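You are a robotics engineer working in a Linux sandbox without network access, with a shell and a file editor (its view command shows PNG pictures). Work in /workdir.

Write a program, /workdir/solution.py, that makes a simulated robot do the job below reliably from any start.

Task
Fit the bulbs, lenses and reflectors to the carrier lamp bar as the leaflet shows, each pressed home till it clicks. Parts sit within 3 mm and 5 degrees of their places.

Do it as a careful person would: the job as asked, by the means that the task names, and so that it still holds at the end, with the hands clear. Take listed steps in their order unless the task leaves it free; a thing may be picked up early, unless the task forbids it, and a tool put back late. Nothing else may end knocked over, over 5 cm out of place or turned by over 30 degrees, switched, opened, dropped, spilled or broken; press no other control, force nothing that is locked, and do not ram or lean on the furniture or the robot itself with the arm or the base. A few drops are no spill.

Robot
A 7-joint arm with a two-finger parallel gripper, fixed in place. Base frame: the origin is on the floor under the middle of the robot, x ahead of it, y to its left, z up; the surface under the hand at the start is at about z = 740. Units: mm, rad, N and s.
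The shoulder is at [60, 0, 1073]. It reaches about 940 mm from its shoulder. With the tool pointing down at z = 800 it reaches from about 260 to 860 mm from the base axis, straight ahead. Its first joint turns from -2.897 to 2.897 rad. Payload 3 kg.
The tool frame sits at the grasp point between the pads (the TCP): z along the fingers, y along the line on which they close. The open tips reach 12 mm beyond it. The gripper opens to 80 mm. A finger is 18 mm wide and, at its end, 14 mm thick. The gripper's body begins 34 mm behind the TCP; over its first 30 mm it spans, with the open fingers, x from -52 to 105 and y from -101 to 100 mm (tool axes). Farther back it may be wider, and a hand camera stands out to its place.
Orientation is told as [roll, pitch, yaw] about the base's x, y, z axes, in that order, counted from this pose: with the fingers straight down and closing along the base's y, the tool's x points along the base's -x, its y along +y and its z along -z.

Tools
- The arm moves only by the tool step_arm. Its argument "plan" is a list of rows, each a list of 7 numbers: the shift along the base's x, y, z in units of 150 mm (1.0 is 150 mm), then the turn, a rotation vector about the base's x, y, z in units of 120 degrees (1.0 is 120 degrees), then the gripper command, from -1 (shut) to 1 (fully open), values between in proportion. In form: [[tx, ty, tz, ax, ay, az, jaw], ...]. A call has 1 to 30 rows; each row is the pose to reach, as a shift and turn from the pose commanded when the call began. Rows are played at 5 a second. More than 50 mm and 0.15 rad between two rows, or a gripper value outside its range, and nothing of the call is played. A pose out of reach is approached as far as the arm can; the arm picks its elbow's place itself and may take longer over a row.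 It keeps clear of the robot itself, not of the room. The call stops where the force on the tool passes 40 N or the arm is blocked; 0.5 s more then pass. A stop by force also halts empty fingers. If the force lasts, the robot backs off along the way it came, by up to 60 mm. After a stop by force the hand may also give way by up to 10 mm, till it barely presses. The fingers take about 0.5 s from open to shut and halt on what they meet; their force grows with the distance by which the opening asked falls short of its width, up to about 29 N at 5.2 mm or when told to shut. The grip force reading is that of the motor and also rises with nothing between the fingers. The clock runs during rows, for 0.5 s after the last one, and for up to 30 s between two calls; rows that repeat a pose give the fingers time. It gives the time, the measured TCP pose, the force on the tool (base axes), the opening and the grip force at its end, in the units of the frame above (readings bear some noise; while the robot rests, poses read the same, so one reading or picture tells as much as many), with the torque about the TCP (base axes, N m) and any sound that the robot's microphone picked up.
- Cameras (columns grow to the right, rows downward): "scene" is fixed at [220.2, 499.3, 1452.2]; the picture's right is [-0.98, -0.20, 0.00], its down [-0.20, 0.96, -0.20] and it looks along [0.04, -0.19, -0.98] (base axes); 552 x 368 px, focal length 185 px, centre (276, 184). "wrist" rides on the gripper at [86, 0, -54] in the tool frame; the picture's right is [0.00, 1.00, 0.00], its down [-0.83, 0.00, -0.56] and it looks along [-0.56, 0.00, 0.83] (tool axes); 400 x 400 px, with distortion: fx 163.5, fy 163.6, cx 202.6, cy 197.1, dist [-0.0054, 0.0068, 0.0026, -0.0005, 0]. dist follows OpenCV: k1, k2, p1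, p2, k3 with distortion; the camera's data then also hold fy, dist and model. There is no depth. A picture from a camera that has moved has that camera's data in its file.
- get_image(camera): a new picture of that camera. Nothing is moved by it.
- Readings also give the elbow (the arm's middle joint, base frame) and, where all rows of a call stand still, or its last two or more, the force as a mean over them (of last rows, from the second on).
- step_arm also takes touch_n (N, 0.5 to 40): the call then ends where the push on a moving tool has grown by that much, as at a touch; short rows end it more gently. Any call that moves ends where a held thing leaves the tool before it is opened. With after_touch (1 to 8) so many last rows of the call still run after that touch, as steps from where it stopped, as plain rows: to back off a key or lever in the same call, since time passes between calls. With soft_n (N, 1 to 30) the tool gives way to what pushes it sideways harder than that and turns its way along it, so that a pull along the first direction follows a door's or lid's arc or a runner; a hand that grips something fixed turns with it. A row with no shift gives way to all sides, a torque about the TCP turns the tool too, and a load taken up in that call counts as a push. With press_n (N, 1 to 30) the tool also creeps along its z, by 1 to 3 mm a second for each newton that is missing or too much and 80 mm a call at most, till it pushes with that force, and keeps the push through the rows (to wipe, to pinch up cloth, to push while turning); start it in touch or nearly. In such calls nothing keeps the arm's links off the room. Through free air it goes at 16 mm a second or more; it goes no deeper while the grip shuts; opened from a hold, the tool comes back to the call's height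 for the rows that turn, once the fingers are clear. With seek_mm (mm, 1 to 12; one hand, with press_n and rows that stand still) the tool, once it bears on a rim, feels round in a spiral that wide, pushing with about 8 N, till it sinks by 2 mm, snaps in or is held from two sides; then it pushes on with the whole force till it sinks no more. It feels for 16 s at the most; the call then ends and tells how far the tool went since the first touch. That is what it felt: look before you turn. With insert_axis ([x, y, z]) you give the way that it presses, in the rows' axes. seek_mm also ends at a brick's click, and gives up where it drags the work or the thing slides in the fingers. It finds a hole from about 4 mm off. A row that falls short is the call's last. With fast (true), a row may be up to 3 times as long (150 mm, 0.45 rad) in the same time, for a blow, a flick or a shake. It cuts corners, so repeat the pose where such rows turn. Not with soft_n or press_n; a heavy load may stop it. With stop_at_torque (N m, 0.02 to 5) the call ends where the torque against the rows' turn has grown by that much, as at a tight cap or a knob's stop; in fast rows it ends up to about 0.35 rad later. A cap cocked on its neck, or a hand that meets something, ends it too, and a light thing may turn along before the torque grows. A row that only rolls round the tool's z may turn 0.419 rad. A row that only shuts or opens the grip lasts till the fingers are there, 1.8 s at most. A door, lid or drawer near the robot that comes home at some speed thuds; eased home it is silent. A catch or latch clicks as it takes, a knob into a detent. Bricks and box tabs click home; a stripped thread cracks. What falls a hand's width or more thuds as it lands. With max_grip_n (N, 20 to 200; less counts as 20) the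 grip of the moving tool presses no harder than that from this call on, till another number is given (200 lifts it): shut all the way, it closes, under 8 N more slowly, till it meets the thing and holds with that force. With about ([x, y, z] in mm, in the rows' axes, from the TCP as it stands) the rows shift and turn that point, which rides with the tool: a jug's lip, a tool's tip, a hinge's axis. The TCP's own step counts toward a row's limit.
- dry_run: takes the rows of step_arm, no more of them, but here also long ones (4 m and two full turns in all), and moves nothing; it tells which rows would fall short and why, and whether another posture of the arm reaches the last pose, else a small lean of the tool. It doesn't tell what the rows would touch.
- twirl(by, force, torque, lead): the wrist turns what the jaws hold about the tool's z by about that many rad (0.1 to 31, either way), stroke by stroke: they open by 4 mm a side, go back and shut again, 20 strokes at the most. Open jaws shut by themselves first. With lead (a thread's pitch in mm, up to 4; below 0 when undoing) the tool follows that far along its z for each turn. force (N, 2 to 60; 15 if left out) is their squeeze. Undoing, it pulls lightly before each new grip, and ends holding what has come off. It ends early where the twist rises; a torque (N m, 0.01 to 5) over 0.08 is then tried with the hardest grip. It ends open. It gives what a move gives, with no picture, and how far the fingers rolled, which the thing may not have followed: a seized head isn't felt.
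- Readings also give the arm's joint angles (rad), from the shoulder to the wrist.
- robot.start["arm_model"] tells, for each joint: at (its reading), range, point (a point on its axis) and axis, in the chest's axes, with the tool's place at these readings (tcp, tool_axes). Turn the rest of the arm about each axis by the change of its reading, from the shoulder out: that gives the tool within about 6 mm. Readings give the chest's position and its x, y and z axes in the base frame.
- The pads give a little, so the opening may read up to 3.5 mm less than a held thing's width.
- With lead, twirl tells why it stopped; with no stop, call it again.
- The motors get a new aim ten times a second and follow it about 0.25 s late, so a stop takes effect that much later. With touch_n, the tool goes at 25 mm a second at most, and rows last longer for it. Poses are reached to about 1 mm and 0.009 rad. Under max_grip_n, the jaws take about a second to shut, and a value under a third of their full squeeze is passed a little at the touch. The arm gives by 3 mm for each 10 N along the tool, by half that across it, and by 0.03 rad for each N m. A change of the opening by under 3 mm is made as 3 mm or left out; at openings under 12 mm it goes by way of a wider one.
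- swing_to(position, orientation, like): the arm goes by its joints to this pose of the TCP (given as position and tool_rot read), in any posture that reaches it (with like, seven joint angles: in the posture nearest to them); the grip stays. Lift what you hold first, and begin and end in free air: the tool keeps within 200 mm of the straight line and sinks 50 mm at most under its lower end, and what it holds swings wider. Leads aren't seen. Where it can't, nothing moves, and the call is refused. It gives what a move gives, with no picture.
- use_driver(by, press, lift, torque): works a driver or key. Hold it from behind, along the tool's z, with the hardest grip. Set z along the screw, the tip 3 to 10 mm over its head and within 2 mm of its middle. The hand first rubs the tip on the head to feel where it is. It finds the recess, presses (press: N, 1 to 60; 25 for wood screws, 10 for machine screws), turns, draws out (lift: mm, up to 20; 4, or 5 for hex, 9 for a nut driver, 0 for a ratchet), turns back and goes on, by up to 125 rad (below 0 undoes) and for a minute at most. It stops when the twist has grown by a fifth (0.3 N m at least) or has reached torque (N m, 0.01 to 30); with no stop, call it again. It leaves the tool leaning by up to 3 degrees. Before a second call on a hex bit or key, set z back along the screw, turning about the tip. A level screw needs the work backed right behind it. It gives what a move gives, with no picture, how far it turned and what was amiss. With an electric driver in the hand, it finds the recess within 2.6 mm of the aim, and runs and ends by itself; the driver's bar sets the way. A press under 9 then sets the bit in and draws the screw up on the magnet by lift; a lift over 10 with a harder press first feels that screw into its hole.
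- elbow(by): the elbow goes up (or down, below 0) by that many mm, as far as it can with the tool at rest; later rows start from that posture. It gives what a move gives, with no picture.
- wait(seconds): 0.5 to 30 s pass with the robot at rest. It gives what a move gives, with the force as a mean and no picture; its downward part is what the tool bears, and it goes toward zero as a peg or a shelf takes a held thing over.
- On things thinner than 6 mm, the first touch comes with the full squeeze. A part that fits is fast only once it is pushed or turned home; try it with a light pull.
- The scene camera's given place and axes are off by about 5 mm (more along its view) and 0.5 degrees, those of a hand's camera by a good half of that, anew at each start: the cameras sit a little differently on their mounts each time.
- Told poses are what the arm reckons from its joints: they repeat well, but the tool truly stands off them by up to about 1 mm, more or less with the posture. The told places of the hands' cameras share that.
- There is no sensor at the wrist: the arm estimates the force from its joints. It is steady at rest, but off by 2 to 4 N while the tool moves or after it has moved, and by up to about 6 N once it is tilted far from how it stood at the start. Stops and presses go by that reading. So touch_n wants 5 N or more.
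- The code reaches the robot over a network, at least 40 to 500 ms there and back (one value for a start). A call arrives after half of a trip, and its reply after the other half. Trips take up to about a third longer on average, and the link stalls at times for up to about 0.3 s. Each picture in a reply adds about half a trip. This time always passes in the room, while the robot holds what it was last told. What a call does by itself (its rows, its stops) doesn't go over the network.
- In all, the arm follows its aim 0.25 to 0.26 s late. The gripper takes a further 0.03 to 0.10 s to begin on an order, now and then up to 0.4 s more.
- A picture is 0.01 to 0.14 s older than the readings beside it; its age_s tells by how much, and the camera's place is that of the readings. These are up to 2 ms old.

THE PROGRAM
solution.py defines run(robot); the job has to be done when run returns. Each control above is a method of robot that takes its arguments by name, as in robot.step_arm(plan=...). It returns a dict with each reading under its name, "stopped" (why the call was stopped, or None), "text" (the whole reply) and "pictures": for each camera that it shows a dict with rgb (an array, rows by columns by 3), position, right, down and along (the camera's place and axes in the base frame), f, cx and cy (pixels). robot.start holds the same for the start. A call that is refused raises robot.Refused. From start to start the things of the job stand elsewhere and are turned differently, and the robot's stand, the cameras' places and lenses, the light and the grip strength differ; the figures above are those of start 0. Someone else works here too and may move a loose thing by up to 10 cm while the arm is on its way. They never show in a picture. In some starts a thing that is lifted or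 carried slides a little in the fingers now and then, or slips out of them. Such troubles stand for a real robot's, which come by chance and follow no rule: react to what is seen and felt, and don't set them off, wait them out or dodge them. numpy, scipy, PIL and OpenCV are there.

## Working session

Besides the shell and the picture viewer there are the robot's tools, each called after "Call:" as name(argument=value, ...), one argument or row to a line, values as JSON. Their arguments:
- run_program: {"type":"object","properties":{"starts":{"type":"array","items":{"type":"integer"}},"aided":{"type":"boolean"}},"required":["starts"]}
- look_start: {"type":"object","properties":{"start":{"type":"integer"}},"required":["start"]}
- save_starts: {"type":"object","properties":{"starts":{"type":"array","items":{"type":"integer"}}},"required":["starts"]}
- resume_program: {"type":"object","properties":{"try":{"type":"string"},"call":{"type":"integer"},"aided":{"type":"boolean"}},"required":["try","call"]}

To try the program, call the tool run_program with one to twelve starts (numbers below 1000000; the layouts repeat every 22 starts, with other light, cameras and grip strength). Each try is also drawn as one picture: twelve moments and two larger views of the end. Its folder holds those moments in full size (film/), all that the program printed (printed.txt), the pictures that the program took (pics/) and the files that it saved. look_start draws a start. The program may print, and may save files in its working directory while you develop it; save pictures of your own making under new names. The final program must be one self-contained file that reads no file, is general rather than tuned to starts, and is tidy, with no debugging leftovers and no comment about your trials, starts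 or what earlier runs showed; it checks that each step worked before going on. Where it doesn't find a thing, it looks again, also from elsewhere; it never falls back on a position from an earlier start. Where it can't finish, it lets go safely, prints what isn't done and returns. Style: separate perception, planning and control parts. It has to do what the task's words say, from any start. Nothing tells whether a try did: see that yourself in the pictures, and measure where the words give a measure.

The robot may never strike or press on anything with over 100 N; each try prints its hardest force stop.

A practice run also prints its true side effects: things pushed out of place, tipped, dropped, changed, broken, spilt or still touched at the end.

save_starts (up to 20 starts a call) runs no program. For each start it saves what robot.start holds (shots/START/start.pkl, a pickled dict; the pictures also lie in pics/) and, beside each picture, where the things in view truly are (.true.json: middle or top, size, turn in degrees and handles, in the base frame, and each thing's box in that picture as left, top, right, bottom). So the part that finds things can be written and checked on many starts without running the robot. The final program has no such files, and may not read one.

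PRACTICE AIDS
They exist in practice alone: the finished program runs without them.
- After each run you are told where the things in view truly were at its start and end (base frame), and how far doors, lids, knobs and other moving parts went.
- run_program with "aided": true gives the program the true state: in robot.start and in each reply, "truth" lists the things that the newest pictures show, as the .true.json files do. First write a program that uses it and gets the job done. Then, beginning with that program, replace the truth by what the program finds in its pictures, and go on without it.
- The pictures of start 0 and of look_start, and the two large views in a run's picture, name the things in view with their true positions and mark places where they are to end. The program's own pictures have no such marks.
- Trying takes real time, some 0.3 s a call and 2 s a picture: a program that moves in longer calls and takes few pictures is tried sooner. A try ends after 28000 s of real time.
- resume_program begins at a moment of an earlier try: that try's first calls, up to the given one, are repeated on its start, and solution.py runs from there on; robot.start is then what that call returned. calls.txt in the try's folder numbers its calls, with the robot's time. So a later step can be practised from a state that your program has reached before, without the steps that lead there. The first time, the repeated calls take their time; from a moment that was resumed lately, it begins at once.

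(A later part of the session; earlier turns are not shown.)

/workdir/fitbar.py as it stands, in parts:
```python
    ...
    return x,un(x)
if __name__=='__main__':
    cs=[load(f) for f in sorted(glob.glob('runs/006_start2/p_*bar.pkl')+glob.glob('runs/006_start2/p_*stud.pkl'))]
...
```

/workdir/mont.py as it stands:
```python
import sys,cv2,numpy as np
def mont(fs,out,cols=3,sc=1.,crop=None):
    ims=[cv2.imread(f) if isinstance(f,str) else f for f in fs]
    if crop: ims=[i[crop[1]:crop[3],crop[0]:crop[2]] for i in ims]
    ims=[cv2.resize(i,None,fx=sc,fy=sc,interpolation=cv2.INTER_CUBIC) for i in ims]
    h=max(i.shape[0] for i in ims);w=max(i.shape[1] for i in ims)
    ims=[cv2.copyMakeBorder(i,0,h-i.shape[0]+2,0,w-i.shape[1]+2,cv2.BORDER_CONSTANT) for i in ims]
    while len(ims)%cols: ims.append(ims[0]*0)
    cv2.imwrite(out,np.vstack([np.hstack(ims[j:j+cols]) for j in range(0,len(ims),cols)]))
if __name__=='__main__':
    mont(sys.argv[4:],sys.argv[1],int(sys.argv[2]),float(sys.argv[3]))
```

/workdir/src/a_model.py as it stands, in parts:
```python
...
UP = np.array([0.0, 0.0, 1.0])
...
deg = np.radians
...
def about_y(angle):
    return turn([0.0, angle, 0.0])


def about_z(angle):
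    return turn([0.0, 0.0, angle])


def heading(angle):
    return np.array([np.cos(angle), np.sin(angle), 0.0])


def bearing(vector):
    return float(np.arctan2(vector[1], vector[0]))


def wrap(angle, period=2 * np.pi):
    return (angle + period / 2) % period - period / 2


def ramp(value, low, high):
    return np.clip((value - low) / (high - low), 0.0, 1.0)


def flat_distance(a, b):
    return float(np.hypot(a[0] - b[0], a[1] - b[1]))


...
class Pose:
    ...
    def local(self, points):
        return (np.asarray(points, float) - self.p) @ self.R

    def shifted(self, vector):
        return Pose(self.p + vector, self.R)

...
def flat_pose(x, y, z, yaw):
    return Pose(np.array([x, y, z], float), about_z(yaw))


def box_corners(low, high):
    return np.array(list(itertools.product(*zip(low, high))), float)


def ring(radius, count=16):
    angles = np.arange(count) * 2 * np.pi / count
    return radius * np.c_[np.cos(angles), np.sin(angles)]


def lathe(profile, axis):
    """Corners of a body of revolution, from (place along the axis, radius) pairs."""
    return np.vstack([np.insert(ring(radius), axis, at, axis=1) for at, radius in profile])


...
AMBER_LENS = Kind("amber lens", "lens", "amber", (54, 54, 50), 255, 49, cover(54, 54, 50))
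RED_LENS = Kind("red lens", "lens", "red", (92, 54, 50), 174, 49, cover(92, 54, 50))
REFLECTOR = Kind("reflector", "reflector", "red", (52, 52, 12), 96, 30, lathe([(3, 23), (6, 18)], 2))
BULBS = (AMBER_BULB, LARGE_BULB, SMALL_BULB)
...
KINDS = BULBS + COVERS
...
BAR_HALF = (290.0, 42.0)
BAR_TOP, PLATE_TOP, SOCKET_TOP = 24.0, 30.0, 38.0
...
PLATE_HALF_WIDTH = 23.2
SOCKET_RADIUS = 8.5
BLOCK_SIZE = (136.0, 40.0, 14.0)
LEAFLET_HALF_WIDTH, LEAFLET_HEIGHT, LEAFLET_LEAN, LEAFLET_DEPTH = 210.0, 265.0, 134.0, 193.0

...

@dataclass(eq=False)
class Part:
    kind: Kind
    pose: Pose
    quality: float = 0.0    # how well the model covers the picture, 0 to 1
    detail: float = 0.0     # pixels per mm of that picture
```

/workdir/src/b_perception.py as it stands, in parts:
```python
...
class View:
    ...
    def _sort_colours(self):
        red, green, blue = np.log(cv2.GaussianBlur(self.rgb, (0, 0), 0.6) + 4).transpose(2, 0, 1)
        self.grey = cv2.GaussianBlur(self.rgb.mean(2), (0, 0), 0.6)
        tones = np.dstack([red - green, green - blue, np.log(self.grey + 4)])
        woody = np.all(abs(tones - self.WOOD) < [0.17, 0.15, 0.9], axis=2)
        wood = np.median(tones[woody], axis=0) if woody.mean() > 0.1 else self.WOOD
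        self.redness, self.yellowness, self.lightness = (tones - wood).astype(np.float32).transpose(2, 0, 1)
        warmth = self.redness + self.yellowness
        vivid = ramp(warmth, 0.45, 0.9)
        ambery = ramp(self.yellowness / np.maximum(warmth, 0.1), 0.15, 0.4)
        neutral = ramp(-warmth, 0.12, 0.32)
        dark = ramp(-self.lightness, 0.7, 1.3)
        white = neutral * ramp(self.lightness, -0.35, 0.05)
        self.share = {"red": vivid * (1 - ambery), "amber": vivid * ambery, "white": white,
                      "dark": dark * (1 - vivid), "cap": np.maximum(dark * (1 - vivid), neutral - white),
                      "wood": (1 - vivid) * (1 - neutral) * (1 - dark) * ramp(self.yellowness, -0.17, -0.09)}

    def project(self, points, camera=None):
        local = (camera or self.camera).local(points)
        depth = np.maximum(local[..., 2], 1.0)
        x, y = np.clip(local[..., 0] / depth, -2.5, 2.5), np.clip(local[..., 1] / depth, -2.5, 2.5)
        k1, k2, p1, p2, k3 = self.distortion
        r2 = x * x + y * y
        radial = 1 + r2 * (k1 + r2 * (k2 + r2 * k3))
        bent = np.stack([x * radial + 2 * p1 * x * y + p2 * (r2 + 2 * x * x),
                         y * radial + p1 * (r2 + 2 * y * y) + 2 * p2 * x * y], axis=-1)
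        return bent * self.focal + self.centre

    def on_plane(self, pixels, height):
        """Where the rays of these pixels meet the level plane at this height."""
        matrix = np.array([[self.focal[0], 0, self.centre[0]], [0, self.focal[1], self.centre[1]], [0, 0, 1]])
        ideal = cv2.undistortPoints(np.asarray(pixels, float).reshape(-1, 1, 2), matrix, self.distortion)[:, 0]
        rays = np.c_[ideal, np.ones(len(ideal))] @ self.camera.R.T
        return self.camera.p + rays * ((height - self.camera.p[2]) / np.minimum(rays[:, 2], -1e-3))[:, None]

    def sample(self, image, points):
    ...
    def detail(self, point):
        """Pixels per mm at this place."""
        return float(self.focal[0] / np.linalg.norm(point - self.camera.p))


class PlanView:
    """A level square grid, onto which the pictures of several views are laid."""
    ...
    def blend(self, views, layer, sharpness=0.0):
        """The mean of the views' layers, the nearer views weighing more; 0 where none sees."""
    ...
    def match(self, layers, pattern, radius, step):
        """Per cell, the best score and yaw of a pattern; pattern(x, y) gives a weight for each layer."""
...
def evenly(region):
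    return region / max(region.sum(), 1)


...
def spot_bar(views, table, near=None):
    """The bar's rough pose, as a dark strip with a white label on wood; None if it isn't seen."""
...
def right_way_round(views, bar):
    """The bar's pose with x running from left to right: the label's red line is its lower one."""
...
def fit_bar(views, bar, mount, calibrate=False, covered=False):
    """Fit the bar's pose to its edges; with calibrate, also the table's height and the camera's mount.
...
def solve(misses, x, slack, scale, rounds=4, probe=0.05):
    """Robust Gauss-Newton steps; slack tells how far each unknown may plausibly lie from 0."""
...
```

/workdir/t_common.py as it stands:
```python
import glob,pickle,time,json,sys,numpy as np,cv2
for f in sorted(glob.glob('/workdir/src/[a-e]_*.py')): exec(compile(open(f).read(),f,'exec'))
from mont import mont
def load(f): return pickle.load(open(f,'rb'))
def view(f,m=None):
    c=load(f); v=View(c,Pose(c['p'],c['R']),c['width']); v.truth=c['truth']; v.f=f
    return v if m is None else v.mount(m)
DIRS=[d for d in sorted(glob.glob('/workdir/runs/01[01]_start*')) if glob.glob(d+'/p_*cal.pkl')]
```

```bash
cd /workdir && ls src && cat > t_bar1.py <<'E'
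from t_common import *
CAL={}
for d in DIRS:
    sv=[view(f) for f in sorted(glob.glob(d+'/p_*survey.pkl'))]; cv=[view(f) for f in sorted(glob.glob(d+'/p_*cal.pkl'))]
    T=[x for v in sv+cv for x in v.truth if 'carrier' in x['name']][0]
    t=time.time()
    b,sc=spot_bar(sv,740,flat_pose(*T['centre'],0)); b0=b
    b=right_way_round(sv,b)
    b,m,n0=fit_bar(sv,b,np.zeros(6),calibrate=True); b1,m1=b,m
    b,m,n=fit_bar(sv+cv,b,m,calibrate=True)
    CAL[d]=(b.p,b.yaw,m)
    print(d[-8:],'%.2f'%sc,(b0.p[:2]-T['centre'][:2]).round(),(b1.p-[*T['centre'][:2],740]).round(1),(b.p-[*T['centre'][:2],740]).round(1),round(np.degrees(wrap(b.yaw-deg(T['yaw']))),1),m[:3].round(1),np.degrees(m[3:]).round(2),n0,n,'%.1fs'%(time.time()-t))
pickle.dump(CAL,open('cal.pkl','wb'))
E
python t_bar1.py
```

```text
a_model.py
b_perception.py
0_start0 0.59 [ 0. -8.] [ 3.1 -2.2 -0.9] [ 0.5 -0.2  0.4] -0.0 [ 1.8  2.9 -1.9] [-0.05  0.25 -0.16] 928 1934 1.9s
0_start1 0.62 [-4. -4.] [-1.  -0.3  1.3] [ 0.1 -0.2  0.4] 0.4 [-1.2  4.3  2.3] [-0.1  -0.15  0.06] 841 1831 1.9s
0_start3 0.65 [ 0. -4.] [-1.1 -1.6  1.1] [0.3 0.1 0.6] -0.4 [-0.  -0.8  0.2] [-0.08  0.38  0.02] 892 1633 1.9s
0_start5 0.60 [-8. -4.] [-1.1  0.3 -1.7] [-0.6 -0.2  0.6] 0.3 [-0.5  0.5 -4.1] [-0.44 -0.26  0.22] 921 1885 2.0s
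0_start6 0.61 [-4. -8.] [ 0.4 -1.4  1. ] [-0.1 -0.7  1.1] 0.0 [0.3 6.6 1.8] [-0.09 -0.    0.05] 944 1707 1.7s
_start10 0.61 [0. 0.] [-2.1 -1.6 -2.5] [ 0.1 -1.1  0.6] -0.1 [ 1.2 -0.2 -5.3] [ 0.24 -0.13 -0.02] 923 1889 2.1s
_start11 0.60 [-4.  0.] [-1.6  2.3 -0.4] [-0.3 -0.2  0.6] 0.1 [-2.  -2.  -2.6] [-0.14 -0.06  0.36] 918 1887 2.0s
_start12 0.61 [ 0. -4.] [-0.7 -2.1  1.8] [-0.4  0.5  0.6] 0.0 [1.2 2.  2.2] [-0.08 -0.01  0.03] 920 1879 1.9s
_start13 0.59 [-4. -8.] [-0.4 -1.3  1. ] [ 0.1 -0.6  0.5] -0.0 [0.3 5.9 2.1] [-0.22  0.03 -0.08] 944 1902 1.9s
_start14 0.59 [-4.  0.] [-0.6  1.3 -5.6] [ 0.5 -0.5  0.2] -0.0 [-1.9  2.1 -9.7] [ 0.37 -0.14 -0.11] 922 1938 1.7s
_start17 0.59 [-8. -8.] [-1.6  0.1 -3.8] [ 0.1 -0.8  0.1] 0.3 [-2.2  3.3 -6.3] [-0.41  0.   -0.25] 844 1859 2.0s
_start18 0.61 [-4. -8.] [-0.3 -0.4 -3.4] [ 0.2 -0.7  0.1] 0.3 [-0.5  3.1 -5.7] [-0.43  0.34  0.14] 807 1792 1.8s
1_start4 0.64 [-4. -4.] [ 0.5 -2.5 -1.6] [-0.1 -0.7  0.2] -0.0 [ 2.3  0.9 -3.7] [-0.25 -0.4   0.2 ] 942 1932 1.8s
1_start7 0.61 [0. 0.] [ 1.  -1.9 -0.2] [-0.5 -0.5  0.3] 0.0 [ 1.5 -0.9 -1.5] [ 0.11 -0.1   0.06] 916 1729 1.8s
1_start8 0.62 [-4. -4.] [-0.6  0.1  2.5] [-0.2  0.3  1. ] 0.2 [-0.4  2.   2.6] [-0.12 -0.1  -0.08] 928 1901 1.7s
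```

```bash
cd /workdir && python - <<'E'
s=open('src/a_model.py').read()
s=s.replace('''@dataclass(eq=False)
class Part:
    kind: Kind
    pose: Pose
    quality: float = 0.0    # how well the model covers the picture, 0 to 1
    detail: float = 0.0     # pixels per mm of that picture
''','''class Solid:
    """A convex body: the places that lie behind all of its faces."""

    def __init__(self, pose, normals, offsets, radius):
        self.normals = np.asarray(normals, float) @ pose.R.T
        self.offsets = np.asarray(offsets, float) + self.normals @ pose.p
        self.middle, self.radius = pose.p, radius

    @classmethod
    def box(cls, pose, half):
        return cls(pose, np.vstack([np.eye(3), -np.eye(3)]), np.tile(half, 2), float(np.linalg.norm(half)))

    def distance(self, points):
        """At most the true distance, and below 0 inside."""
        return (points @ self.normals.T - self.offsets).max(-1)


@dataclass(eq=False)
class Part:
    kind: Kind
    pose: Pose
    quality: float = 0.0    # how well the model matches the picture, 0 to 1
    detail: float = 0.0     # pixels per mm of that picture

    def solid(self):
        half = np.array(self.kind.size) / 2
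        if self.kind.family != "reflector":
            return Solid.box(self.pose, half)
        normals = np.vstack([np.c_[ring(1.0, 12), np.zeros(12)], UP, -UP])
        return Solid(self.pose, normals, [half[0]] * 12 + [half[2]] * 2, half[0] + 2)


class Scene:
    """What is known of the table and the things on it."""

    def __init__(self, bar):
        self.bar = bar
        self.mount = np.zeros(6)    # mounting error of the hand's camera
        self.leaflet = None         # (pose at the middle of its front edge, half width)
        self.blocks = []
        self.loose = []
        self.fitted = []            # (kind, side) of the places that are filled
        self.top = None             # (plan view, distance of each cell from the table's edge)

    @property
    def table(self):
        return float(self.bar.p[2])

    def place(self, kind, side):
        """The pose in which a part sits on the bar."""
        upright = about_y(-np.pi / 2) if kind.family == "bulb" else np.eye(3)
        return self.bar @ Pose(np.array([side * kind.station, 0.0, kind.seat]), upright)

    def bar_solids(self):
        def block(x, half_x, half_y, top):
            return Solid.box(self.bar @ flat_pose(x, 0, top / 2, 0), (half_x, half_y, top / 2))
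        solids = [block(0, *BAR_HALF, BAR_TOP)]
        for side in (-1, 1):
            solids += [block(side * 205, 73, PLATE_HALF_WIDTH, PLATE_TOP), block(side * 204, 60, 8.5, SOCKET_TOP),
                       block(side * REFLECTOR.station, 4.5, 4.5, 31.5)]
        return solids

    def fitted_solids(self):
        return [Part(kind, self.place(kind, side)).solid() for kind, side in self.fitted]

    def leaflet_solids(self):
        if self.leaflet is None:
            return []
        pose, half = self.leaflet
        front = np.array([0, -LEAFLET_HEIGHT, LEAFLET_LEAN]) / np.hypot(LEAFLET_HEIGHT, LEAFLET_LEAN)
        return [Solid(pose, [front, (1, 0, 0), (-1, 0, 0), (0, 1, 0), UP, -UP],
                      [0, half, half, LEAFLET_DEPTH, LEAFLET_HEIGHT, 0], half + 180)]

    def block_solids(self):
        return [Solid.box(pose, np.array(BLOCK_SIZE) / 2) for pose in self.blocks]

    def solids(self, without=()):
        loose = [part.solid() for part in self.loose if part not in without]
        return self.bar_solids() + self.fitted_solids() + self.leaflet_solids() + self.block_solids() + loose
''')
open('src/a_model.py','w').write(s)
s=open('src/b_perception.py').read()
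s=s.replace('''    def on_plane(self, pixels, height):
        """Where the rays of these pixels meet the level plane at this height."""
        matrix = np.array([[self.focal[0], 0, self.centre[0]], [0, self.focal[1], self.centre[1]], [0, 0, 1]])
        ideal = cv2.undistortPoints(np.asarray(pixels, float).reshape(-1, 1, 2), matrix, self.distortion)[:, 0]
        rays = np.c_[ideal, np.ones(len(ideal))] @ self.camera.R.T
        return self.camera.p + rays * ((height - self.camera.p[2]) / np.minimum(rays[:, 2], -1e-3))[:, None]
''','''    def rays(self, pixels):
        matrix = np.array([[self.focal[0], 0, self.centre[0]], [0, self.focal[1], self.centre[1]], [0, 0, 1]])
        ideal = cv2.undistortPoints(np.asarray(pixels, float).reshape(-1, 1, 2), matrix, self.distortion)[:, 0]
        return np.c_[ideal, np.ones(len(ideal))] @ self.camera.R.T

    def on_plane(self, pixels, height):
        """Where the rays of these pixels meet the level plane at this height."""
        rays = self.rays(pixels)
        return self.camera.p + rays * ((height - self.camera.p[2]) / np.minimum(rays[:, 2], -1e-3))[:, None]

    def showing(self, solids, margin=2.0):
        """The pixels whose rays meet one of these solids, each grown by the margin."""
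        rows, columns = np.mgrid[0.5:self.free.shape[0]:2, 0.5:self.free.shape[1]:2]
        rays = self.rays(np.c_[columns.ravel(), rows.ravel()])
        met = np.zeros(len(rays), bool)
        for solid in solids:
            rate = solid.normals @ rays.T + 1e-12
            length = (solid.offsets + margin - solid.normals @ self.camera.p)[:, None] / rate
            met |= np.where(rate < 0, length, 0).max(0) < np.where(rate > 0, length, np.inf).min(0)
        return np.kron(met.reshape(rows.shape), np.ones((2, 2), bool))
''')
s+='''

# ---- The parts ------------------------------------------------------------------------

def outside(corners, pixels):
    """How many pixels each pixel lies outside the hull of these corners; below 0 inside."""
    hull = corners[cv2.convexHull(corners.astype(np.float32), returnPoints=False)[:, 0]]
    normals = (np.roll(hull, -1, axis=0) - hull)[:, ::-1] * [1, -1]
    normals /= np.linalg.norm(normals, axis=1)[:, None] + 1e-9
    return (pixels @ normals.T - (hull * normals).sum(1)).max(1)


class Outline:
    """Compares a part's model with the patch of a picture round it."""

    def __init__(self, view, kind, pose, hidden, margin):
        self.view, self.kind = view, kind
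        corners = view.project(pose(np.vstack([kind.shell, *kind.cap])))
        low, high = corners.min(0) - margin, corners.max(0) + margin
        stride = max(1, int((high - low).max() / 70))
        columns, rows = np.mgrid[int(low[0]):int(high[0]) + 1:stride, int(low[1]):int(high[1]) + 1:stride].reshape(2, -1)
        self.pixels = np.c_[columns, rows].astype(float)
        at = np.clip(rows, 0, view.free.shape[0] - 1), np.clip(columns, 0, view.free.shape[1] - 1)
        self.seen = view.free[at] & ~hidden[at] & (at[0] == rows) & (at[1] == columns)
        self.colour, self.cap, self.wood = (view.share[name][at] for name in (kind.colour, "cap", "wood"))
        glare = view.share["white"][at] if kind.colour != "white" else 0.0
        self.weight = self.seen * (1 - glare)

    def draw(self, pose, bleed, soft):
        def covered(corners, grown):
            return 0.5 - 0.5 * np.tanh((outside(self.view.project(pose(corners)), self.pixels) - grown) / (2 * soft))
        shell = covered(self.kind.shell, bleed)
        return shell, np.max([0 * shell] + [covered(piece, 0.0) for piece in self.kind.cap], axis=0) * (1 - shell)

    def misses(self, pose, bleed=0.0, soft=0.5):
        shell, cap = self.draw(pose, bleed, soft)
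        miss = (shell - self.colour) * self.weight
        return np.r_[miss, 0.6 * (cap - self.cap) * self.seen * (1 - shell)] if self.kind.cap else miss

    def quality(self, pose):
        """The overlap of model and picture, lowered where the part is partly out of sight."""
        shell, cap = self.draw(pose, 0.0, 0.4)
        distance = outside(self.view.project(pose(self.kind.shell)), self.pixels)
        near = (distance < 5) * self.weight * (1 - cap)
        overlap = (np.minimum(shell, self.colour) * near).sum() / ((np.maximum(shell, self.colour) * near).sum() + 1e-9)
        return float(overlap * min(1.0, 1.15 * (shell * self.seen).sum() / (shell.sum() + 1e-9)))

    def wood_around(self, pose):
        distance = outside(self.view.project(pose(self.kind.shell)), self.pixels)
        around = (distance > 2) & self.seen
        return float(self.wood[around].mean()) if around.any() else 0.0


def fit_pose(view, kind, pose, hidden, moved, slack, stages=((10, 1.5), (5, 0.6))):
    """Fit the pose moved(pose, x) to the picture; gives a Part."""
    for margin, soft in stages:
        outline = Outline(view, kind, pose, hidden, margin)
        x = solve(lambda x: outline.misses(moved(pose, x[1:]), x[0], soft), np.zeros(1 + len(slack)),
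                  np.r_[0.5, slack], scale=0.7, rounds=6)
        pose = moved(pose, x[1:])
    return Part(kind, pose, outline.quality(pose), view.detail(pose.p))


def fit_part(view, kind, pose, hidden):
    """Fit a part that lies on a level surface."""
    def moved(pose, x):
        return Pose(pose.p + [x[0], x[1], 0.0], about_z(x[2] / 20) @ pose.R)
    return fit_pose(view, kind, pose, hidden, moved, [20, 20, 0.01 if kind.family == "reflector" else 20])


def guess_pose(view, kind, pixel, level, hidden):
    """A first pose for a part whose coloured piece shows round this pixel."""
    height = level + kind.size[2] / 2
    middle = (kind.shell.min(0) + kind.shell.max(0)) / 2
    spot = view.on_plane(pixel, height + middle[2])[0] - middle[2] * UP
    period = 2 * np.pi if kind.family == "bulb" else np.pi
    yaws = [0.0] if kind.family == "reflector" else np.arange(0, period, deg(15))
    poses = [Pose(spot - middle[0] * heading(yaw), about_z(yaw)) for yaw in yaws]
    outline = Outline(view, kind, poses[0], hidden, 6 + 0.6 * kind.size[0] * view.detail(spot))
    return min(poses, key=lambda pose: np.square(outline.misses(pose, soft=0.8)).sum()), outline


def spot_parts(view, scene, within=None):
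    """The loose parts that a view shows on the table; within = (place, radius) narrows the search."""
    on_bar, on_leaflet = view.showing(scene.bar_solids()), view.showing(scene.leaflet_solids(), 4.0)
    taken = view.showing(scene.fitted_solids(), 3.0)
    found = []
    for colour in ("red", "amber", "white"):
        share = view.share[colour]
        hidden = taken | (on_bar | on_leaflet if colour == "white" else False)
        mask = ((share > 0.5) & view.free & ~hidden).astype(np.uint8)
        mask = cv2.morphologyEx(mask, cv2.MORPH_CLOSE, np.ones((3, 3), np.uint8))
        _, _, stats, middles = cv2.connectedComponentsWithStats(mask)
        for area, pixel in sorted(zip(stats[1:, cv2.CC_STAT_AREA], middles[1:]), key=lambda blob: -blob[0]):
            spot = view.on_plane(pixel, scene.table + 15)[0]
            if area < 8 or np.abs(scene.bar.local(spot)[:2]).max() > 700 or taken[int(pixel[1]), int(pixel[0])]:
                continue
            if within is not None and flat_distance(spot, within[0]) > within[1]:
                continue
            fits = []
            for kind in (kind for kind in KINDS if kind.colour == colour):
                expected = cv2.contourArea(cv2.convexHull(view.project(kind.shell + spot).astype(np.float32)))
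                if 0.25 * expected < area < 2.5 * expected:
                    guess, outline = guess_pose(view, kind, pixel, scene.table, hidden)
                    if outline.wood_around(guess) > 0.2:
                        fits.append(fit_part(view, kind, guess, hidden))
            best = max(fits, key=lambda part: part.quality, default=None)
            if best is not None and best.quality > 0.45 and stands_free(view, scene, best, on_leaflet):
                found.append(best)
                taken = taken | view.showing([best.solid()], 1.0)
    return found


def stands_free(view, scene, part, on_leaflet):
    """Whether a find stands on the table, and is no print or reflection on the bar or the leaflet."""
    foot = np.array([*part.pose.p[:2], scene.table])
    column, row = np.clip(view.project(foot), 0, np.array(on_leaflet.shape[::-1]) - 1).astype(int)
    return not on_leaflet[row, column] and not np.all(np.abs(scene.bar.local(foot)[:2]) < BAR_HALF)


def merge_parts(finds):
    """One part for each spot: the find that was seen best."""
    parts = []
    for find in sorted(finds, key=lambda part: -(part.quality + 0.25 * min(part.detail, 1.2))):
        if all(flat_distance(find.pose.p, part.pose.p) > (find.kind.size[1] + part.kind.size[1]) / 2 for part in parts):
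            parts.append(find)
    return parts


# ---- The other things on the table ----------------------------------------------------

def spot_leaflet(views, scene):
    """The leaflet's front edge, where a wide white sheet meets the wood: (pose, half width) or None."""
    border = []
    for view in views:
        white = (view.share["white"] > 0.5) & view.free & ~view.showing(scene.bar_solids(), 6.0)
        sheet = cv2.morphologyEx(white.astype(np.uint8), cv2.MORPH_CLOSE, np.ones((5, 5), np.uint8))
        sheet = cv2.morphologyEx(sheet, cv2.MORPH_OPEN, np.ones((7, 7), np.uint8))
        wood = cv2.dilate(((view.share["wood"] > 0.5) & view.free).astype(np.uint8), np.ones((7, 7), np.uint8))
        rows, columns = np.nonzero((sheet > cv2.erode(sheet, np.ones((3, 3), np.uint8))) & (wood > 0))
        if len(rows):
            border.append(view.on_plane(np.c_[columns, rows], scene.table))
    if not border:
        return None
    away = bearing(scene.bar.R[:, 1] * np.sign(scene.bar.R[:, 1] @ scene.bar.p)) - np.pi / 2
    frame = flat_pose(*scene.bar.p, away)
    points = np.vstack(border)
    x, y, _ = frame.local(points).T
    points = points[(abs(x) < 520) & (y > BAR_HALF[1]) & (y < 480)]
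    best = np.zeros(0, bool), None
    for yaw in away + deg(np.arange(-40, 40.1, 1.0)):
        depth = flat_pose(*frame.p, yaw).local(points)[:, 1]
        for level in np.arange(0, 500, 4.0):
            on_line = abs(depth - level) < 4
            if on_line.sum() > best[0].sum():
                best = on_line, yaw
    if best[0].sum() < 60:
        return None
    x, y, _ = flat_pose(*frame.p, best[1]).local(points[best[0]]).T
    slope, level = np.polyfit(x, y, 1)
    left, right = np.percentile(x, [0.5, 99.5])
    middle = (left + right) / 2
    half = LEAFLET_HALF_WIDTH + abs(LEAFLET_HALF_WIDTH - (right - left) / 2)
    return flat_pose(*frame.p, best[1]) @ flat_pose(middle, level + slope * middle, 0, np.arctan(slope)), float(half)


def spot_blocks(views, scene):
    """The poses of the wooden blocks: tinted bars with a row of three dark holes."""
    def pattern(x, y):
        def within(grown):
            return (abs(x) < BLOCK_SIZE[0] / 2 + grown) & (abs(y) < BLOCK_SIZE[1] / 2 + grown)
        from_hole = np.min([np.hypot(x - at, y) for at in (-BLOCK_PITCH, 0, BLOCK_PITCH)], axis=0)
        return (evenly(from_hole < 4.5) - evenly(within(-4) & (from_hole > 8)),
                evenly(within(-3) & (from_hole > 8)) - evenly(within(14) & ~within(5)))

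    plan = PlanView(scene.bar.shifted(BLOCK_SIZE[2] * UP), (560, 330), 2.5)
    dark = plan.blend(views, lambda view: ramp(-view.lightness, -0.3, 1.5), 6)
    tint = plan.blend(views, lambda view: np.clip((view.yellowness + 0.5 * view.redness) / 0.25, 0, 1)
                      * view.share["wood"], 6)
    score, yaw = plan.match([dark, 0.5 * tint], pattern, 90, deg(4))
    blocks = []
    for _ in range(4):
        at = np.unravel_index(score.argmax(), score.shape)
        blocks.append((flat_pose(*plan.points[at][:2], scene.table + BLOCK_SIZE[2] / 2, yaw[at]), score[at]))
        score[Solid.box(blocks[-1][0], (BLOCK_SIZE[0] - 10, BLOCK_SIZE[1] - 2, 50)).distance(plan.points) < 0] = -1
    return blocks


def spot_table_top(views, scene):
    """A plan view, and for each of its cells the distance to the edge of the wood round the bar."""
    plan = PlanView(scene.bar, (700, 420), 10.0)
    wood = plan.blend(views, lambda view: view.share["wood"], 4) > 0.5
    _, labels = cv2.connectedComponents(cv2.morphologyEx(wood.astype(np.uint8), cv2.MORPH_OPEN, np.ones((3, 3), np.uint8)))
    beside_bar = labels[scene.bar_solids()[0].distance(plan.points) < 60]
    rows, columns = np.nonzero(np.isin(labels, beside_bar[beside_bar > 0]))
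    top = np.zeros(wood.shape, np.uint8)
    cv2.fillConvexPoly(top, cv2.convexHull(np.c_[columns, rows].astype(np.int32)), 1)
    return plan, cv2.distanceTransform(np.pad(top, 1), cv2.DIST_L2, 5)[1:-1, 1:-1] * plan.cell
'''
open('src/b_perception.py','w').write(s)
s=open('src/a_model.py').read()
s=s.replace("BLOCK_SIZE = (136.0, 40.0, 14.0)\n","BLOCK_SIZE, BLOCK_PITCH = (136.0, 40.0, 14.0), 44.0\n")
open('src/a_model.py','w').write(s)
E
cat > t_parts.py <<'E'
from t_common import *
CAL=load('cal.pkl')
def tname(n): return n.replace('round ','')
def cmp(p,T):
    t=min(T,key=lambda x:flat_distance(x['centre'],p.pose.p)); return t,p.pose.p[:2]-t['centre'][:2]
def alltruth(vs):
    T=[]
    for v in vs:
        for x in v.truth:
            if not any(y['name']==x['name'] and flat_distance(y['centre'],x['centre'])<5 for y in T): T.append(x)
    return T
def scene_of(d):
    p,y,m=CAL[d]; sc=Scene(flat_pose(p[0],p[1],p[2]-.5,y)); sc.mount=m
    return sc,[view(f,m) for f in sorted(glob.glob(d+'/p_*survey.pkl'))]
if __name__=='__main__':
  for d in DIRS:
    sc,sv=scene_of(d); T=alltruth(sv); t0=time.time()
    sc.leaflet=spot_leaflet(sv,sc); L=[x for x in T if x['name']=='leaflet']; t1=time.time()
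    s=d[-7:]
    if sc.leaflet and L: s+=' leaf %s %.0f hw%.0f'%(sc.leaflet[0].local(L[0]['centre'])[:2].round(),np.degrees(wrap(sc.leaflet[0].yaw-deg(L[0]['yaw']))),sc.leaflet[1])
    else: s+=' leaf %s %s'%(sc.leaflet and (sc.leaflet[0].p.round(),sc.leaflet[1]),L)
    B=[x for x in T if 'block' in x['name']]
    for b,q in spot_blocks(sv,sc):
        t=min(B,key=lambda x:flat_distance(x['centre'],b.p)); s+=' b%.2f(%.0f,%.0f)'%(q,flat_distance(t['centre'],b.p),np.degrees(wrap(b.yaw-deg(t['yaw']),np.pi)))
    t2=time.time()
    P=merge_parts([p for v in sv for p in spot_parts(v,sc)]); t3=time.time()
    TP=[x for x in T if tname(x['name']) in [k.name for k in KINDS]]; s+=' n%d/%d %.1f %.1f %.1f\n   '%(len(P),len(TP),t1-t0,t2-t1,t3-t2)
    for p in P:
        t,e=cmp(p,TP); bad=tname(t['name'])!=p.kind.name or np.linalg.norm(e)>15
        s+=' %s%s%.2f/%.0f'%('!!' if bad else '',p.kind.name[0]+p.kind.name.split()[-1][0],p.quality,np.linalg.norm(e))
    for t in TP:
        if min(flat_distance(t['centre'],p.pose.p) for p in P)>15: s+=' MISS %s %s'%(t['name'],sc.bar.local(t['centre']).round())
    print(s)
E
python t_parts.py
```

```text
_start0 leaf [18. 92.] -1 hw223 b0.87(0,-0) b0.84(1,-0) b0.50(187,-0) b0.49(140,-0) n13/12 0.1 0.7 2.9
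    rl0.91/5 rl0.88/3 lb0.89/1 al0.90/4 lb0.86/1 ab0.84/2 sb0.82/9 sb0.79/1 rr0.76/2 rr0.71/1 ab0.68/6 !!ab0.55/37 !!ab0.51/23 MISS amber lens [287. 248.  25.]
_start1 leaf [-2. 91.] -1 hw215 b0.96(0,1) b0.93(1,1) b0.56(235,1) b0.41(482,-11) n12/12 0.1 0.7 3.3
    al0.90/4 al0.92/3 rl0.92/3 rl0.88/4 lb0.87/1 lb0.87/1 ab0.87/2 ab0.86/2 sb0.86/1 sb0.83/0 rr0.72/1 rr0.71/1
_start3 leaf [ 0. 90.] 0 hw212 b0.78(0,1) b0.74(1,1) b0.53(196,1) b0.47(138,1) n12/12 0.1 0.7 3.0
    rl0.93/3 rl0.94/4 lb0.89/1 al0.87/4 al0.89/4 ab0.87/2 lb0.86/1 sb0.85/1 sb0.85/2 ab0.81/12 rr0.80/3 rr0.70/1
_start5 leaf (array([675., 473., 740.]), 213.05621251691707) [] b0.75(1,-1) b0.71(2,-2) b0.55(177,-1) b0.46(143,-1) n12/12 0.1 0.7 2.6
    rl0.91/4 al0.92/5 al0.92/2 rl0.88/3 lb0.87/0 sb0.84/1 ab0.82/11 lb0.81/2 rr0.81/6 ab0.78/11 sb0.72/11 rr0.71/1
_start6 leaf [-4. 91.] -0 hw215 b0.75(2,2) b0.72(1,-2) b0.58(362,-2) b0.55(169,2) n12/12 0.1 0.6 3.4
    rl0.93/3 al0.93/4 al0.89/4 rl0.89/6 lb0.90/1 sb0.88/1 ab0.83/3 ab0.83/3 lb0.82/12 sb0.78/1 rr0.76/2 rr0.74/3
start10 leaf [ 6. 92.] -0 hw212 b0.67(1,-0) b0.64(1,-0) b0.47(197,-0) b0.44(133,-0) n12/12 0.1 0.7 3.1
    rl0.94/4 al0.91/5 rl0.89/7 ab0.89/1 lb0.88/1 lb0.90/2 rr0.86/1 ab0.81/4 sb0.80/12 sb0.80/1 rr0.76/2 al0.65/7
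start11 leaf (array([712., 457., 740.]), 264.19248929760965) [] b0.77(1,1) b0.71(2,1) b0.55(530,89) b0.53(165,-3) n13/12 0.1 0.7 2.3
    rl0.94/4 lb0.92/1 al0.94/3 lb0.92/0 rl0.89/6 al0.87/3 ab0.86/10 sb0.78/3 sb0.70/10 rr0.68/2 rr0.67/1 ab0.68/4 !!ab0.53/56
start12 leaf [ 6. 92.] 0 hw212 b0.86(0,0) b0.83(0,0) b0.54(197,0) b0.48(139,0) n13/12 0.1 0.7 2.5
    rl0.93/4 al0.92/3 al0.92/4 rl0.94/3 lb0.87/1 sb0.87/0 ab0.86/1 rr0.82/1 lb0.84/1 ab0.80/4 rr0.73/1 sb0.75/2 !!ab0.59/70
start13 leaf [19. 92.] -1 hw234 b0.89(1,-0) b0.86(0,-0) b0.54(196,-0) b0.52(363,-8) n12/12 0.1 0.7 2.4
    al0.95/1 rl0.90/3 lb0.91/1 ab0.89/1 al0.87/7 ab0.85/0 sb0.85/1 lb0.84/11 rr0.80/2 sb0.72/11 rr0.70/1 rl0.63/1
start14 leaf [-52.  91.] 0 hw269 b0.96(0,-0) b0.94(0,-0) b0.53(196,-0) b0.49(143,-0) n13/12 0.1 0.7 2.6
    rl0.91/4 rl0.91/4 al0.89/4 sb0.88/0 sb0.85/0 lb0.85/2 ab0.85/2 ab0.80/1 rr0.77/2 lb0.76/3 rr0.71/0 !!ab0.57/51 !!lb0.50/305 MISS amber lens [270. 183.  25.]
start17 leaf [-2. 92.] -0 hw212 b0.83(1,1) b0.82(1,1) b0.56(183,1) b0.38(62,89) n11/12 0.1 0.7 2.6
    rl0.91/4 al0.92/2 lb0.90/0 al0.89/3 lb0.91/0 rl0.87/4 ab0.86/1 ab0.84/1 sb0.83/2 rr0.76/2 rr0.66/5 MISS small bulb [ 185. -237.    7.]
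start18 leaf [-3. 93.] -0 hw215 b0.86(1,1) b0.82(1,1) b0.61(360,-7) b0.57(204,-3) n13/12 0.1 0.6 2.9
    al0.91/5 lb0.92/1 ab0.88/1 al0.87/4 lb0.89/2 ab0.87/3 rl0.85/4 rr0.76/0 rl0.77/6 rr0.74/1 sb0.73/11 sb0.72/9 !!lb0.52/265
_start4 leaf [-7. 92.] 0 hw211 b0.89(1,-0) b0.84(1,-0) b0.53(361,4) b0.53(192,-0) n13/12 0.1 0.6 2.9
    al0.94/4 rl0.92/2 al0.90/6 lb0.88/1 rl0.87/4 ab0.86/1 lb0.87/1 sb0.84/1 ab0.77/11 rr0.71/0 sb0.68/10 rr0.70/1 !!ab0.53/56
_start7 leaf [-12.  92.] 0 hw216 b0.94(0,0) b0.85(1,0) b0.54(197,0) b0.53(408,-4) n13/12 0.1 0.7 3.2
    rl0.91/3 al0.92/4 al0.92/2 lb0.91/0 rl0.87/3 ab0.87/2 lb0.89/1 ab0.86/9 sb0.78/1 sb0.73/10 rr0.70/0 rr0.67/1 sb0.59/14
_start8 leaf [ 9. 92.] -1 hw212 b0.94(0,1) b0.90(0,1) b0.58(168,1) b0.52(583,-87) n12/12 0.1 0.7 2.6
    rl0.94/3 al0.92/5 rl0.89/4 al0.92/2 sb0.83/0 ab0.87/1 lb0.84/11 ab0.78/1 rr0.72/2 rr0.71/1 sb0.72/3 lb0.69/10
```

```bash
cd /workdir && cat > t_near.py <<'E'
from t_parts import *
def crop(v,p,s=130,maps=True):
    c=v.project(np.vstack([p.pose(p.kind.shell)]+[p.pose(x) for x in p.kind.cap])); m=(c.min(0)+c.max(0))/2; r=(c.max(0)-c.min(0)).max()*.65+3; k=s/2/r
    M=np.array([[k,0,s/2-k*m[0]],[0,k,s/2-k*m[1]]])
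    out=[]
    for im in (v.rgb[...,::-1],np.dstack([v.share['cap'],v.share[p.kind.colour],v.share[p.kind.colour]])*255)[:1+maps]:
        im=cv2.warpAffine(np.clip(im,0,255).astype(np.uint8),M,(s,s),flags=cv2.INTER_CUBIC)
        for x in (p.kind.shell,*p.kind.cap):
            h=cv2.convexHull(((v.project(p.pose(x))-m)*k+s/2).astype(np.float32)); cv2.polylines(im,[(h*16).astype(np.int32)],True,(0,255,0),1,cv2.LINE_AA,4)
        out.append(im)
    return np.hstack(out)
if __name__=='__main__':
    ims={}
    for d in DIRS[:int(sys.argv[1])]:
        sc,sv=scene_of(d); sc.leaflet=spot_leaflet(sv,sc)
        for f in sorted(glob.glob(d+'/p_*near.pkl')):
            v=view(f,sc.mount); tgt=v.on_plane(v.centre,750)[0]
            for p in spot_parts(v,sc,(tgt,40)):
                t,e=cmp(p,v.truth); im=crop(v,p); cv2.putText(im,'%.0f %.0f q%.2f'%(*e,p.quality),(2,12),0,.45,(255,255,0)); ims.setdefault(p.kind.name,[]).append(im)
    mont([x for k in ims for x in (ims[k]+[ims[k][0]*0]*6)[:6]],'v/a.png',6)
E
python t_near.py 8
```

```text
(no output)
```

View /workdir/v/a.png

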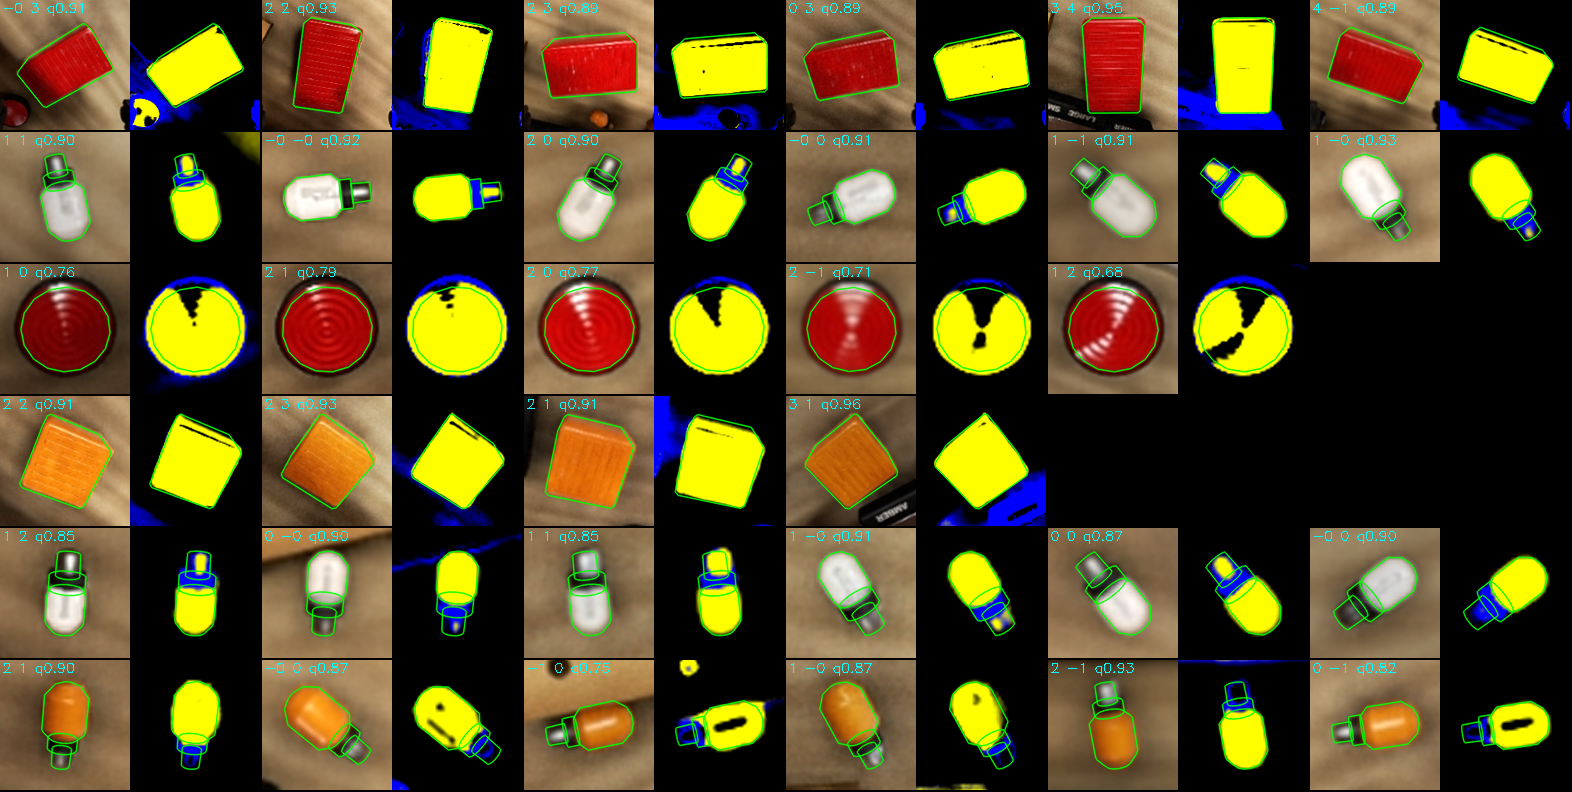

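```bash
cd /workdir && python - <<'E'
s=open('src/b_perception.py').read()
old=s[s.index('        self.share = {"red": vivid'):s.index('    def project(self')]
new='''        narrow_dark = ramp(cv2.morphologyEx(self.lightness, cv2.MORPH_BLACKHAT, np.ones((11, 11), np.uint8)), 0.2, 0.7)
        cap = np.maximum(narrow_dark, neutral - white)
        red = vivid * (1 - ambery)
        self.share = {"red": red, "amber": vivid * ambery, "white": white, "dark": dark * (1 - vivid),
                      "cap": cap, "rimmed": np.maximum(red, cap),
                      "glare": ramp(-self.yellowness, 0.1, 0.2) * (1 - vivid) * ramp(self.lightness, -0.5, -0.1),
                      "wood": (1 - vivid) * (1 - neutral) * (1 - dark) * ramp(self.yellowness, -0.17, -0.09)}

'''
s=s.replace(old,new)
s=s.replace('''        self.colour, self.cap, self.wood = (view.share[name][at] for name in (kind.colour, "cap", "wood"))
        glare = view.share["white"][at] if kind.colour != "white" else 0.0
''','''        colour = "rimmed" if kind.family == "reflector" else kind.colour
        self.colour, self.cap, self.wood = (view.share[name][at] for name in (colour, "cap", "wood"))
        glare = view.share["glare"][at] if kind.colour != "white" else 0.0
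''')
s=s.replace('''        miss = (shell - self.colour) * self.weight
        return np.r_[miss, 0.6 * (cap - self.cap) * self.seen * (1 - shell)] if self.kind.cap else miss
''','''        miss = (shell - self.colour) * self.weight
        if not self.kind.cap:
            return miss
        # A stem is dark or gleams white, as the light falls.
        stem = np.maximum(self.cap, self.colour if self.kind.colour == "white" else 1 - self.weight)
        return np.r_[miss * (1 - cap), 0.7 * (shell + cap - np.maximum(stem, self.colour)) * self.seen,
                     0.7 * shell * self.cap * self.seen]
''')
s=s.replace('''    blocks = []
    for _ in range(4):
        at = np.unravel_index(score.argmax(), score.shape)
        blocks.append((flat_pose(*plan.points[at][:2], scene.table + BLOCK_SIZE[2] / 2, yaw[at]), score[at]))
''','''    score[scene.bar_solids()[0].distance(plan.points) < 18] = -1
    blocks = []
    for _ in range(4):
        at = np.unravel_index(score.argmax(), score.shape)
        blocks.append((flat_pose(*plan.points[at][:2], scene.table + BLOCK_SIZE[2] / 2, yaw[at]), score[at]))
''')
open('src/b_perception.py','w').write(s)
s=open('src/a_model.py').read()
s=s.replace("lathe([(3, 23), (6, 18)], 2))","lathe([(-6, 26), (3, 26), (6, 18)], 2))")
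open('src/a_model.py','w').write(s)
E
cat > t_shape.py <<'E'
from t_parts import *
from scipy.optimize import least_squares
data={k.name:[] for k in KINDS}
for d in DIRS:
    sc,sv=scene_of(d); sc.leaflet=spot_leaflet(sv,sc)
    for f in sorted(glob.glob(d+'/p_*near.pkl')):
        v=view(f,sc.mount)
        for p in spot_parts(v,sc):
            t,e=cmp(p,v.truth)
            if p.quality<.75 or tname(t['name'])!=p.kind.name or np.linalg.norm(e)>8: continue
            ray=p.pose.p-v.camera.p; ob=np.arctan2(np.hypot(*ray[:2]),-ray[2])
            if ob>deg(40): continue
            per=np.pi/2
            pose=flat_pose(*t['centre'][:2],p.pose.p[2],p.pose.yaw+wrap(deg(t['yaw'])-p.pose.yaw,per))
            h=ray[:2]/np.linalg.norm(ray[:2])
            data[p.kind.name].append((Outline(v,p.kind,pose,~v.free,6),pose,(*pose.local(p.pose.p)[:2],e@h,np.degrees(wrap(p.pose.yaw-pose.yaw)),ob)))
for k in KINDS:
    E=np.array([x[2] for x in data[k.name]]); print(k.name,len(E),'along,across,away,yaw mean',E.mean(0).round(2),'sd',E.std(0).round(2))
def cov(L,x):
    g,i,h,e=x; a,b=L/2+g,27+g
    return np.vstack([box_corners((-a,e-b,-25),(a,b-e,-25)),box_corners((e-a,-b,-25),(a-e,b,-25)),box_corners((i-a,i+e-b,h),(a-i,b-i-e,h)),box_corners((i+e-a,i-b,h),(a-i-e,b-i,h))])
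for k in (AMBER_LENS,RED_LENS):
    def res(x):
        kk=replace(k,shell=cov(k.size[0],x)); r=[]
        for o,pose,_ in data[k.name]: o.kind=kk; r.append(o.misses(pose,0,.6))
        return np.concatenate(r)
    print(k.name,least_squares(res,[.1,2,24,2],diff_step=.02,loss='soft_l1',f_scale=.5).x.round(2))
k=REFLECTOR
def res(x):
    kk=replace(k,shell=lathe([(-6,x[0]),(x[1],x[0]),(6,15)],2)); r=[]
    for o,pose,_ in data[k.name]: o.kind=kk; r.append(o.misses(pose,0,.6))
    return np.concatenate(r)
print(least_squares(res,[26,3],diff_step=.02).x.round(2))
E
python t_shape.py
```

```text
amber bulb 31 along,across,away,yaw mean [ 0.34  0.13  0.14 -0.25  0.43] sd [0.72 0.68 0.79 7.15 0.14]
large bulb 25 along,across,away,yaw mean [0.39 0.01 0.32 0.9  0.39] sd [0.57 0.46 0.62 8.19 0.11]
small bulb 29 along,across,away,yaw mean [ 0.31  0.19  0.18 -0.41  0.42] sd [0.6  0.5  0.68 2.28 0.12]
amber lens 14 along,across,away,yaw mean [ 2.04 -0.32  3.05  0.55  0.43] sd [1.97 2.17 0.78 1.68 0.11]
red lens 22 along,across,away,yaw mean [ 0.9  -0.6   2.86  0.04  0.42] sd [2.   2.28 1.17 0.57 0.11]
reflector 17 along,across,away,yaw mean [0.48 0.24 0.6  4.   0.4 ] sd [ 0.66  0.82  0.83 32.77  0.14]
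amber lens [-4.93 -5.79 23.22  2.02]
red lens [-6.37 -6.55 23.43  3.11]
[26.06  4.97]
```

```bash
cd /workdir && cat > t_l.py <<'E'
from t_near import *
ims=[]
for d in DIRS:
    sc,sv=scene_of(d)
    for f in sorted(glob.glob(d+'/p_*near.pkl')+glob.glob(d+'/p_*cal.pkl')):
        v=view(f,sc.mount)
        for t in v.truth:
            if 'lens' not in t['name']: continue
            k=RED_LENS if 'red' in t['name'] else AMBER_LENS; pose=flat_pose(*t['centre'],deg(t['yaw'])); px=v.project(pose.p)
            ray=pose.p-v.camera.p; ob=np.degrees(np.arctan2(np.hypot(*ray[:2]),-ray[2]))
            if 50<px[0]<350 and 50<px[1]<200 and v.detail(pose.p)>.62: 
                im=crop(v,Part(k,pose),300,False); cv2.putText(im,'%.0f'%ob,(2,14),0,.5,(255,255,0)); ims.append((ob,im))
ims.sort(key=lambda x:x[0]); print(len(ims))
mont([ims[int(i)][1] for i in np.linspace(0,len(ims)-1,15)],'v/a.png',5)
E
python t_l.py
```

```text
30
```

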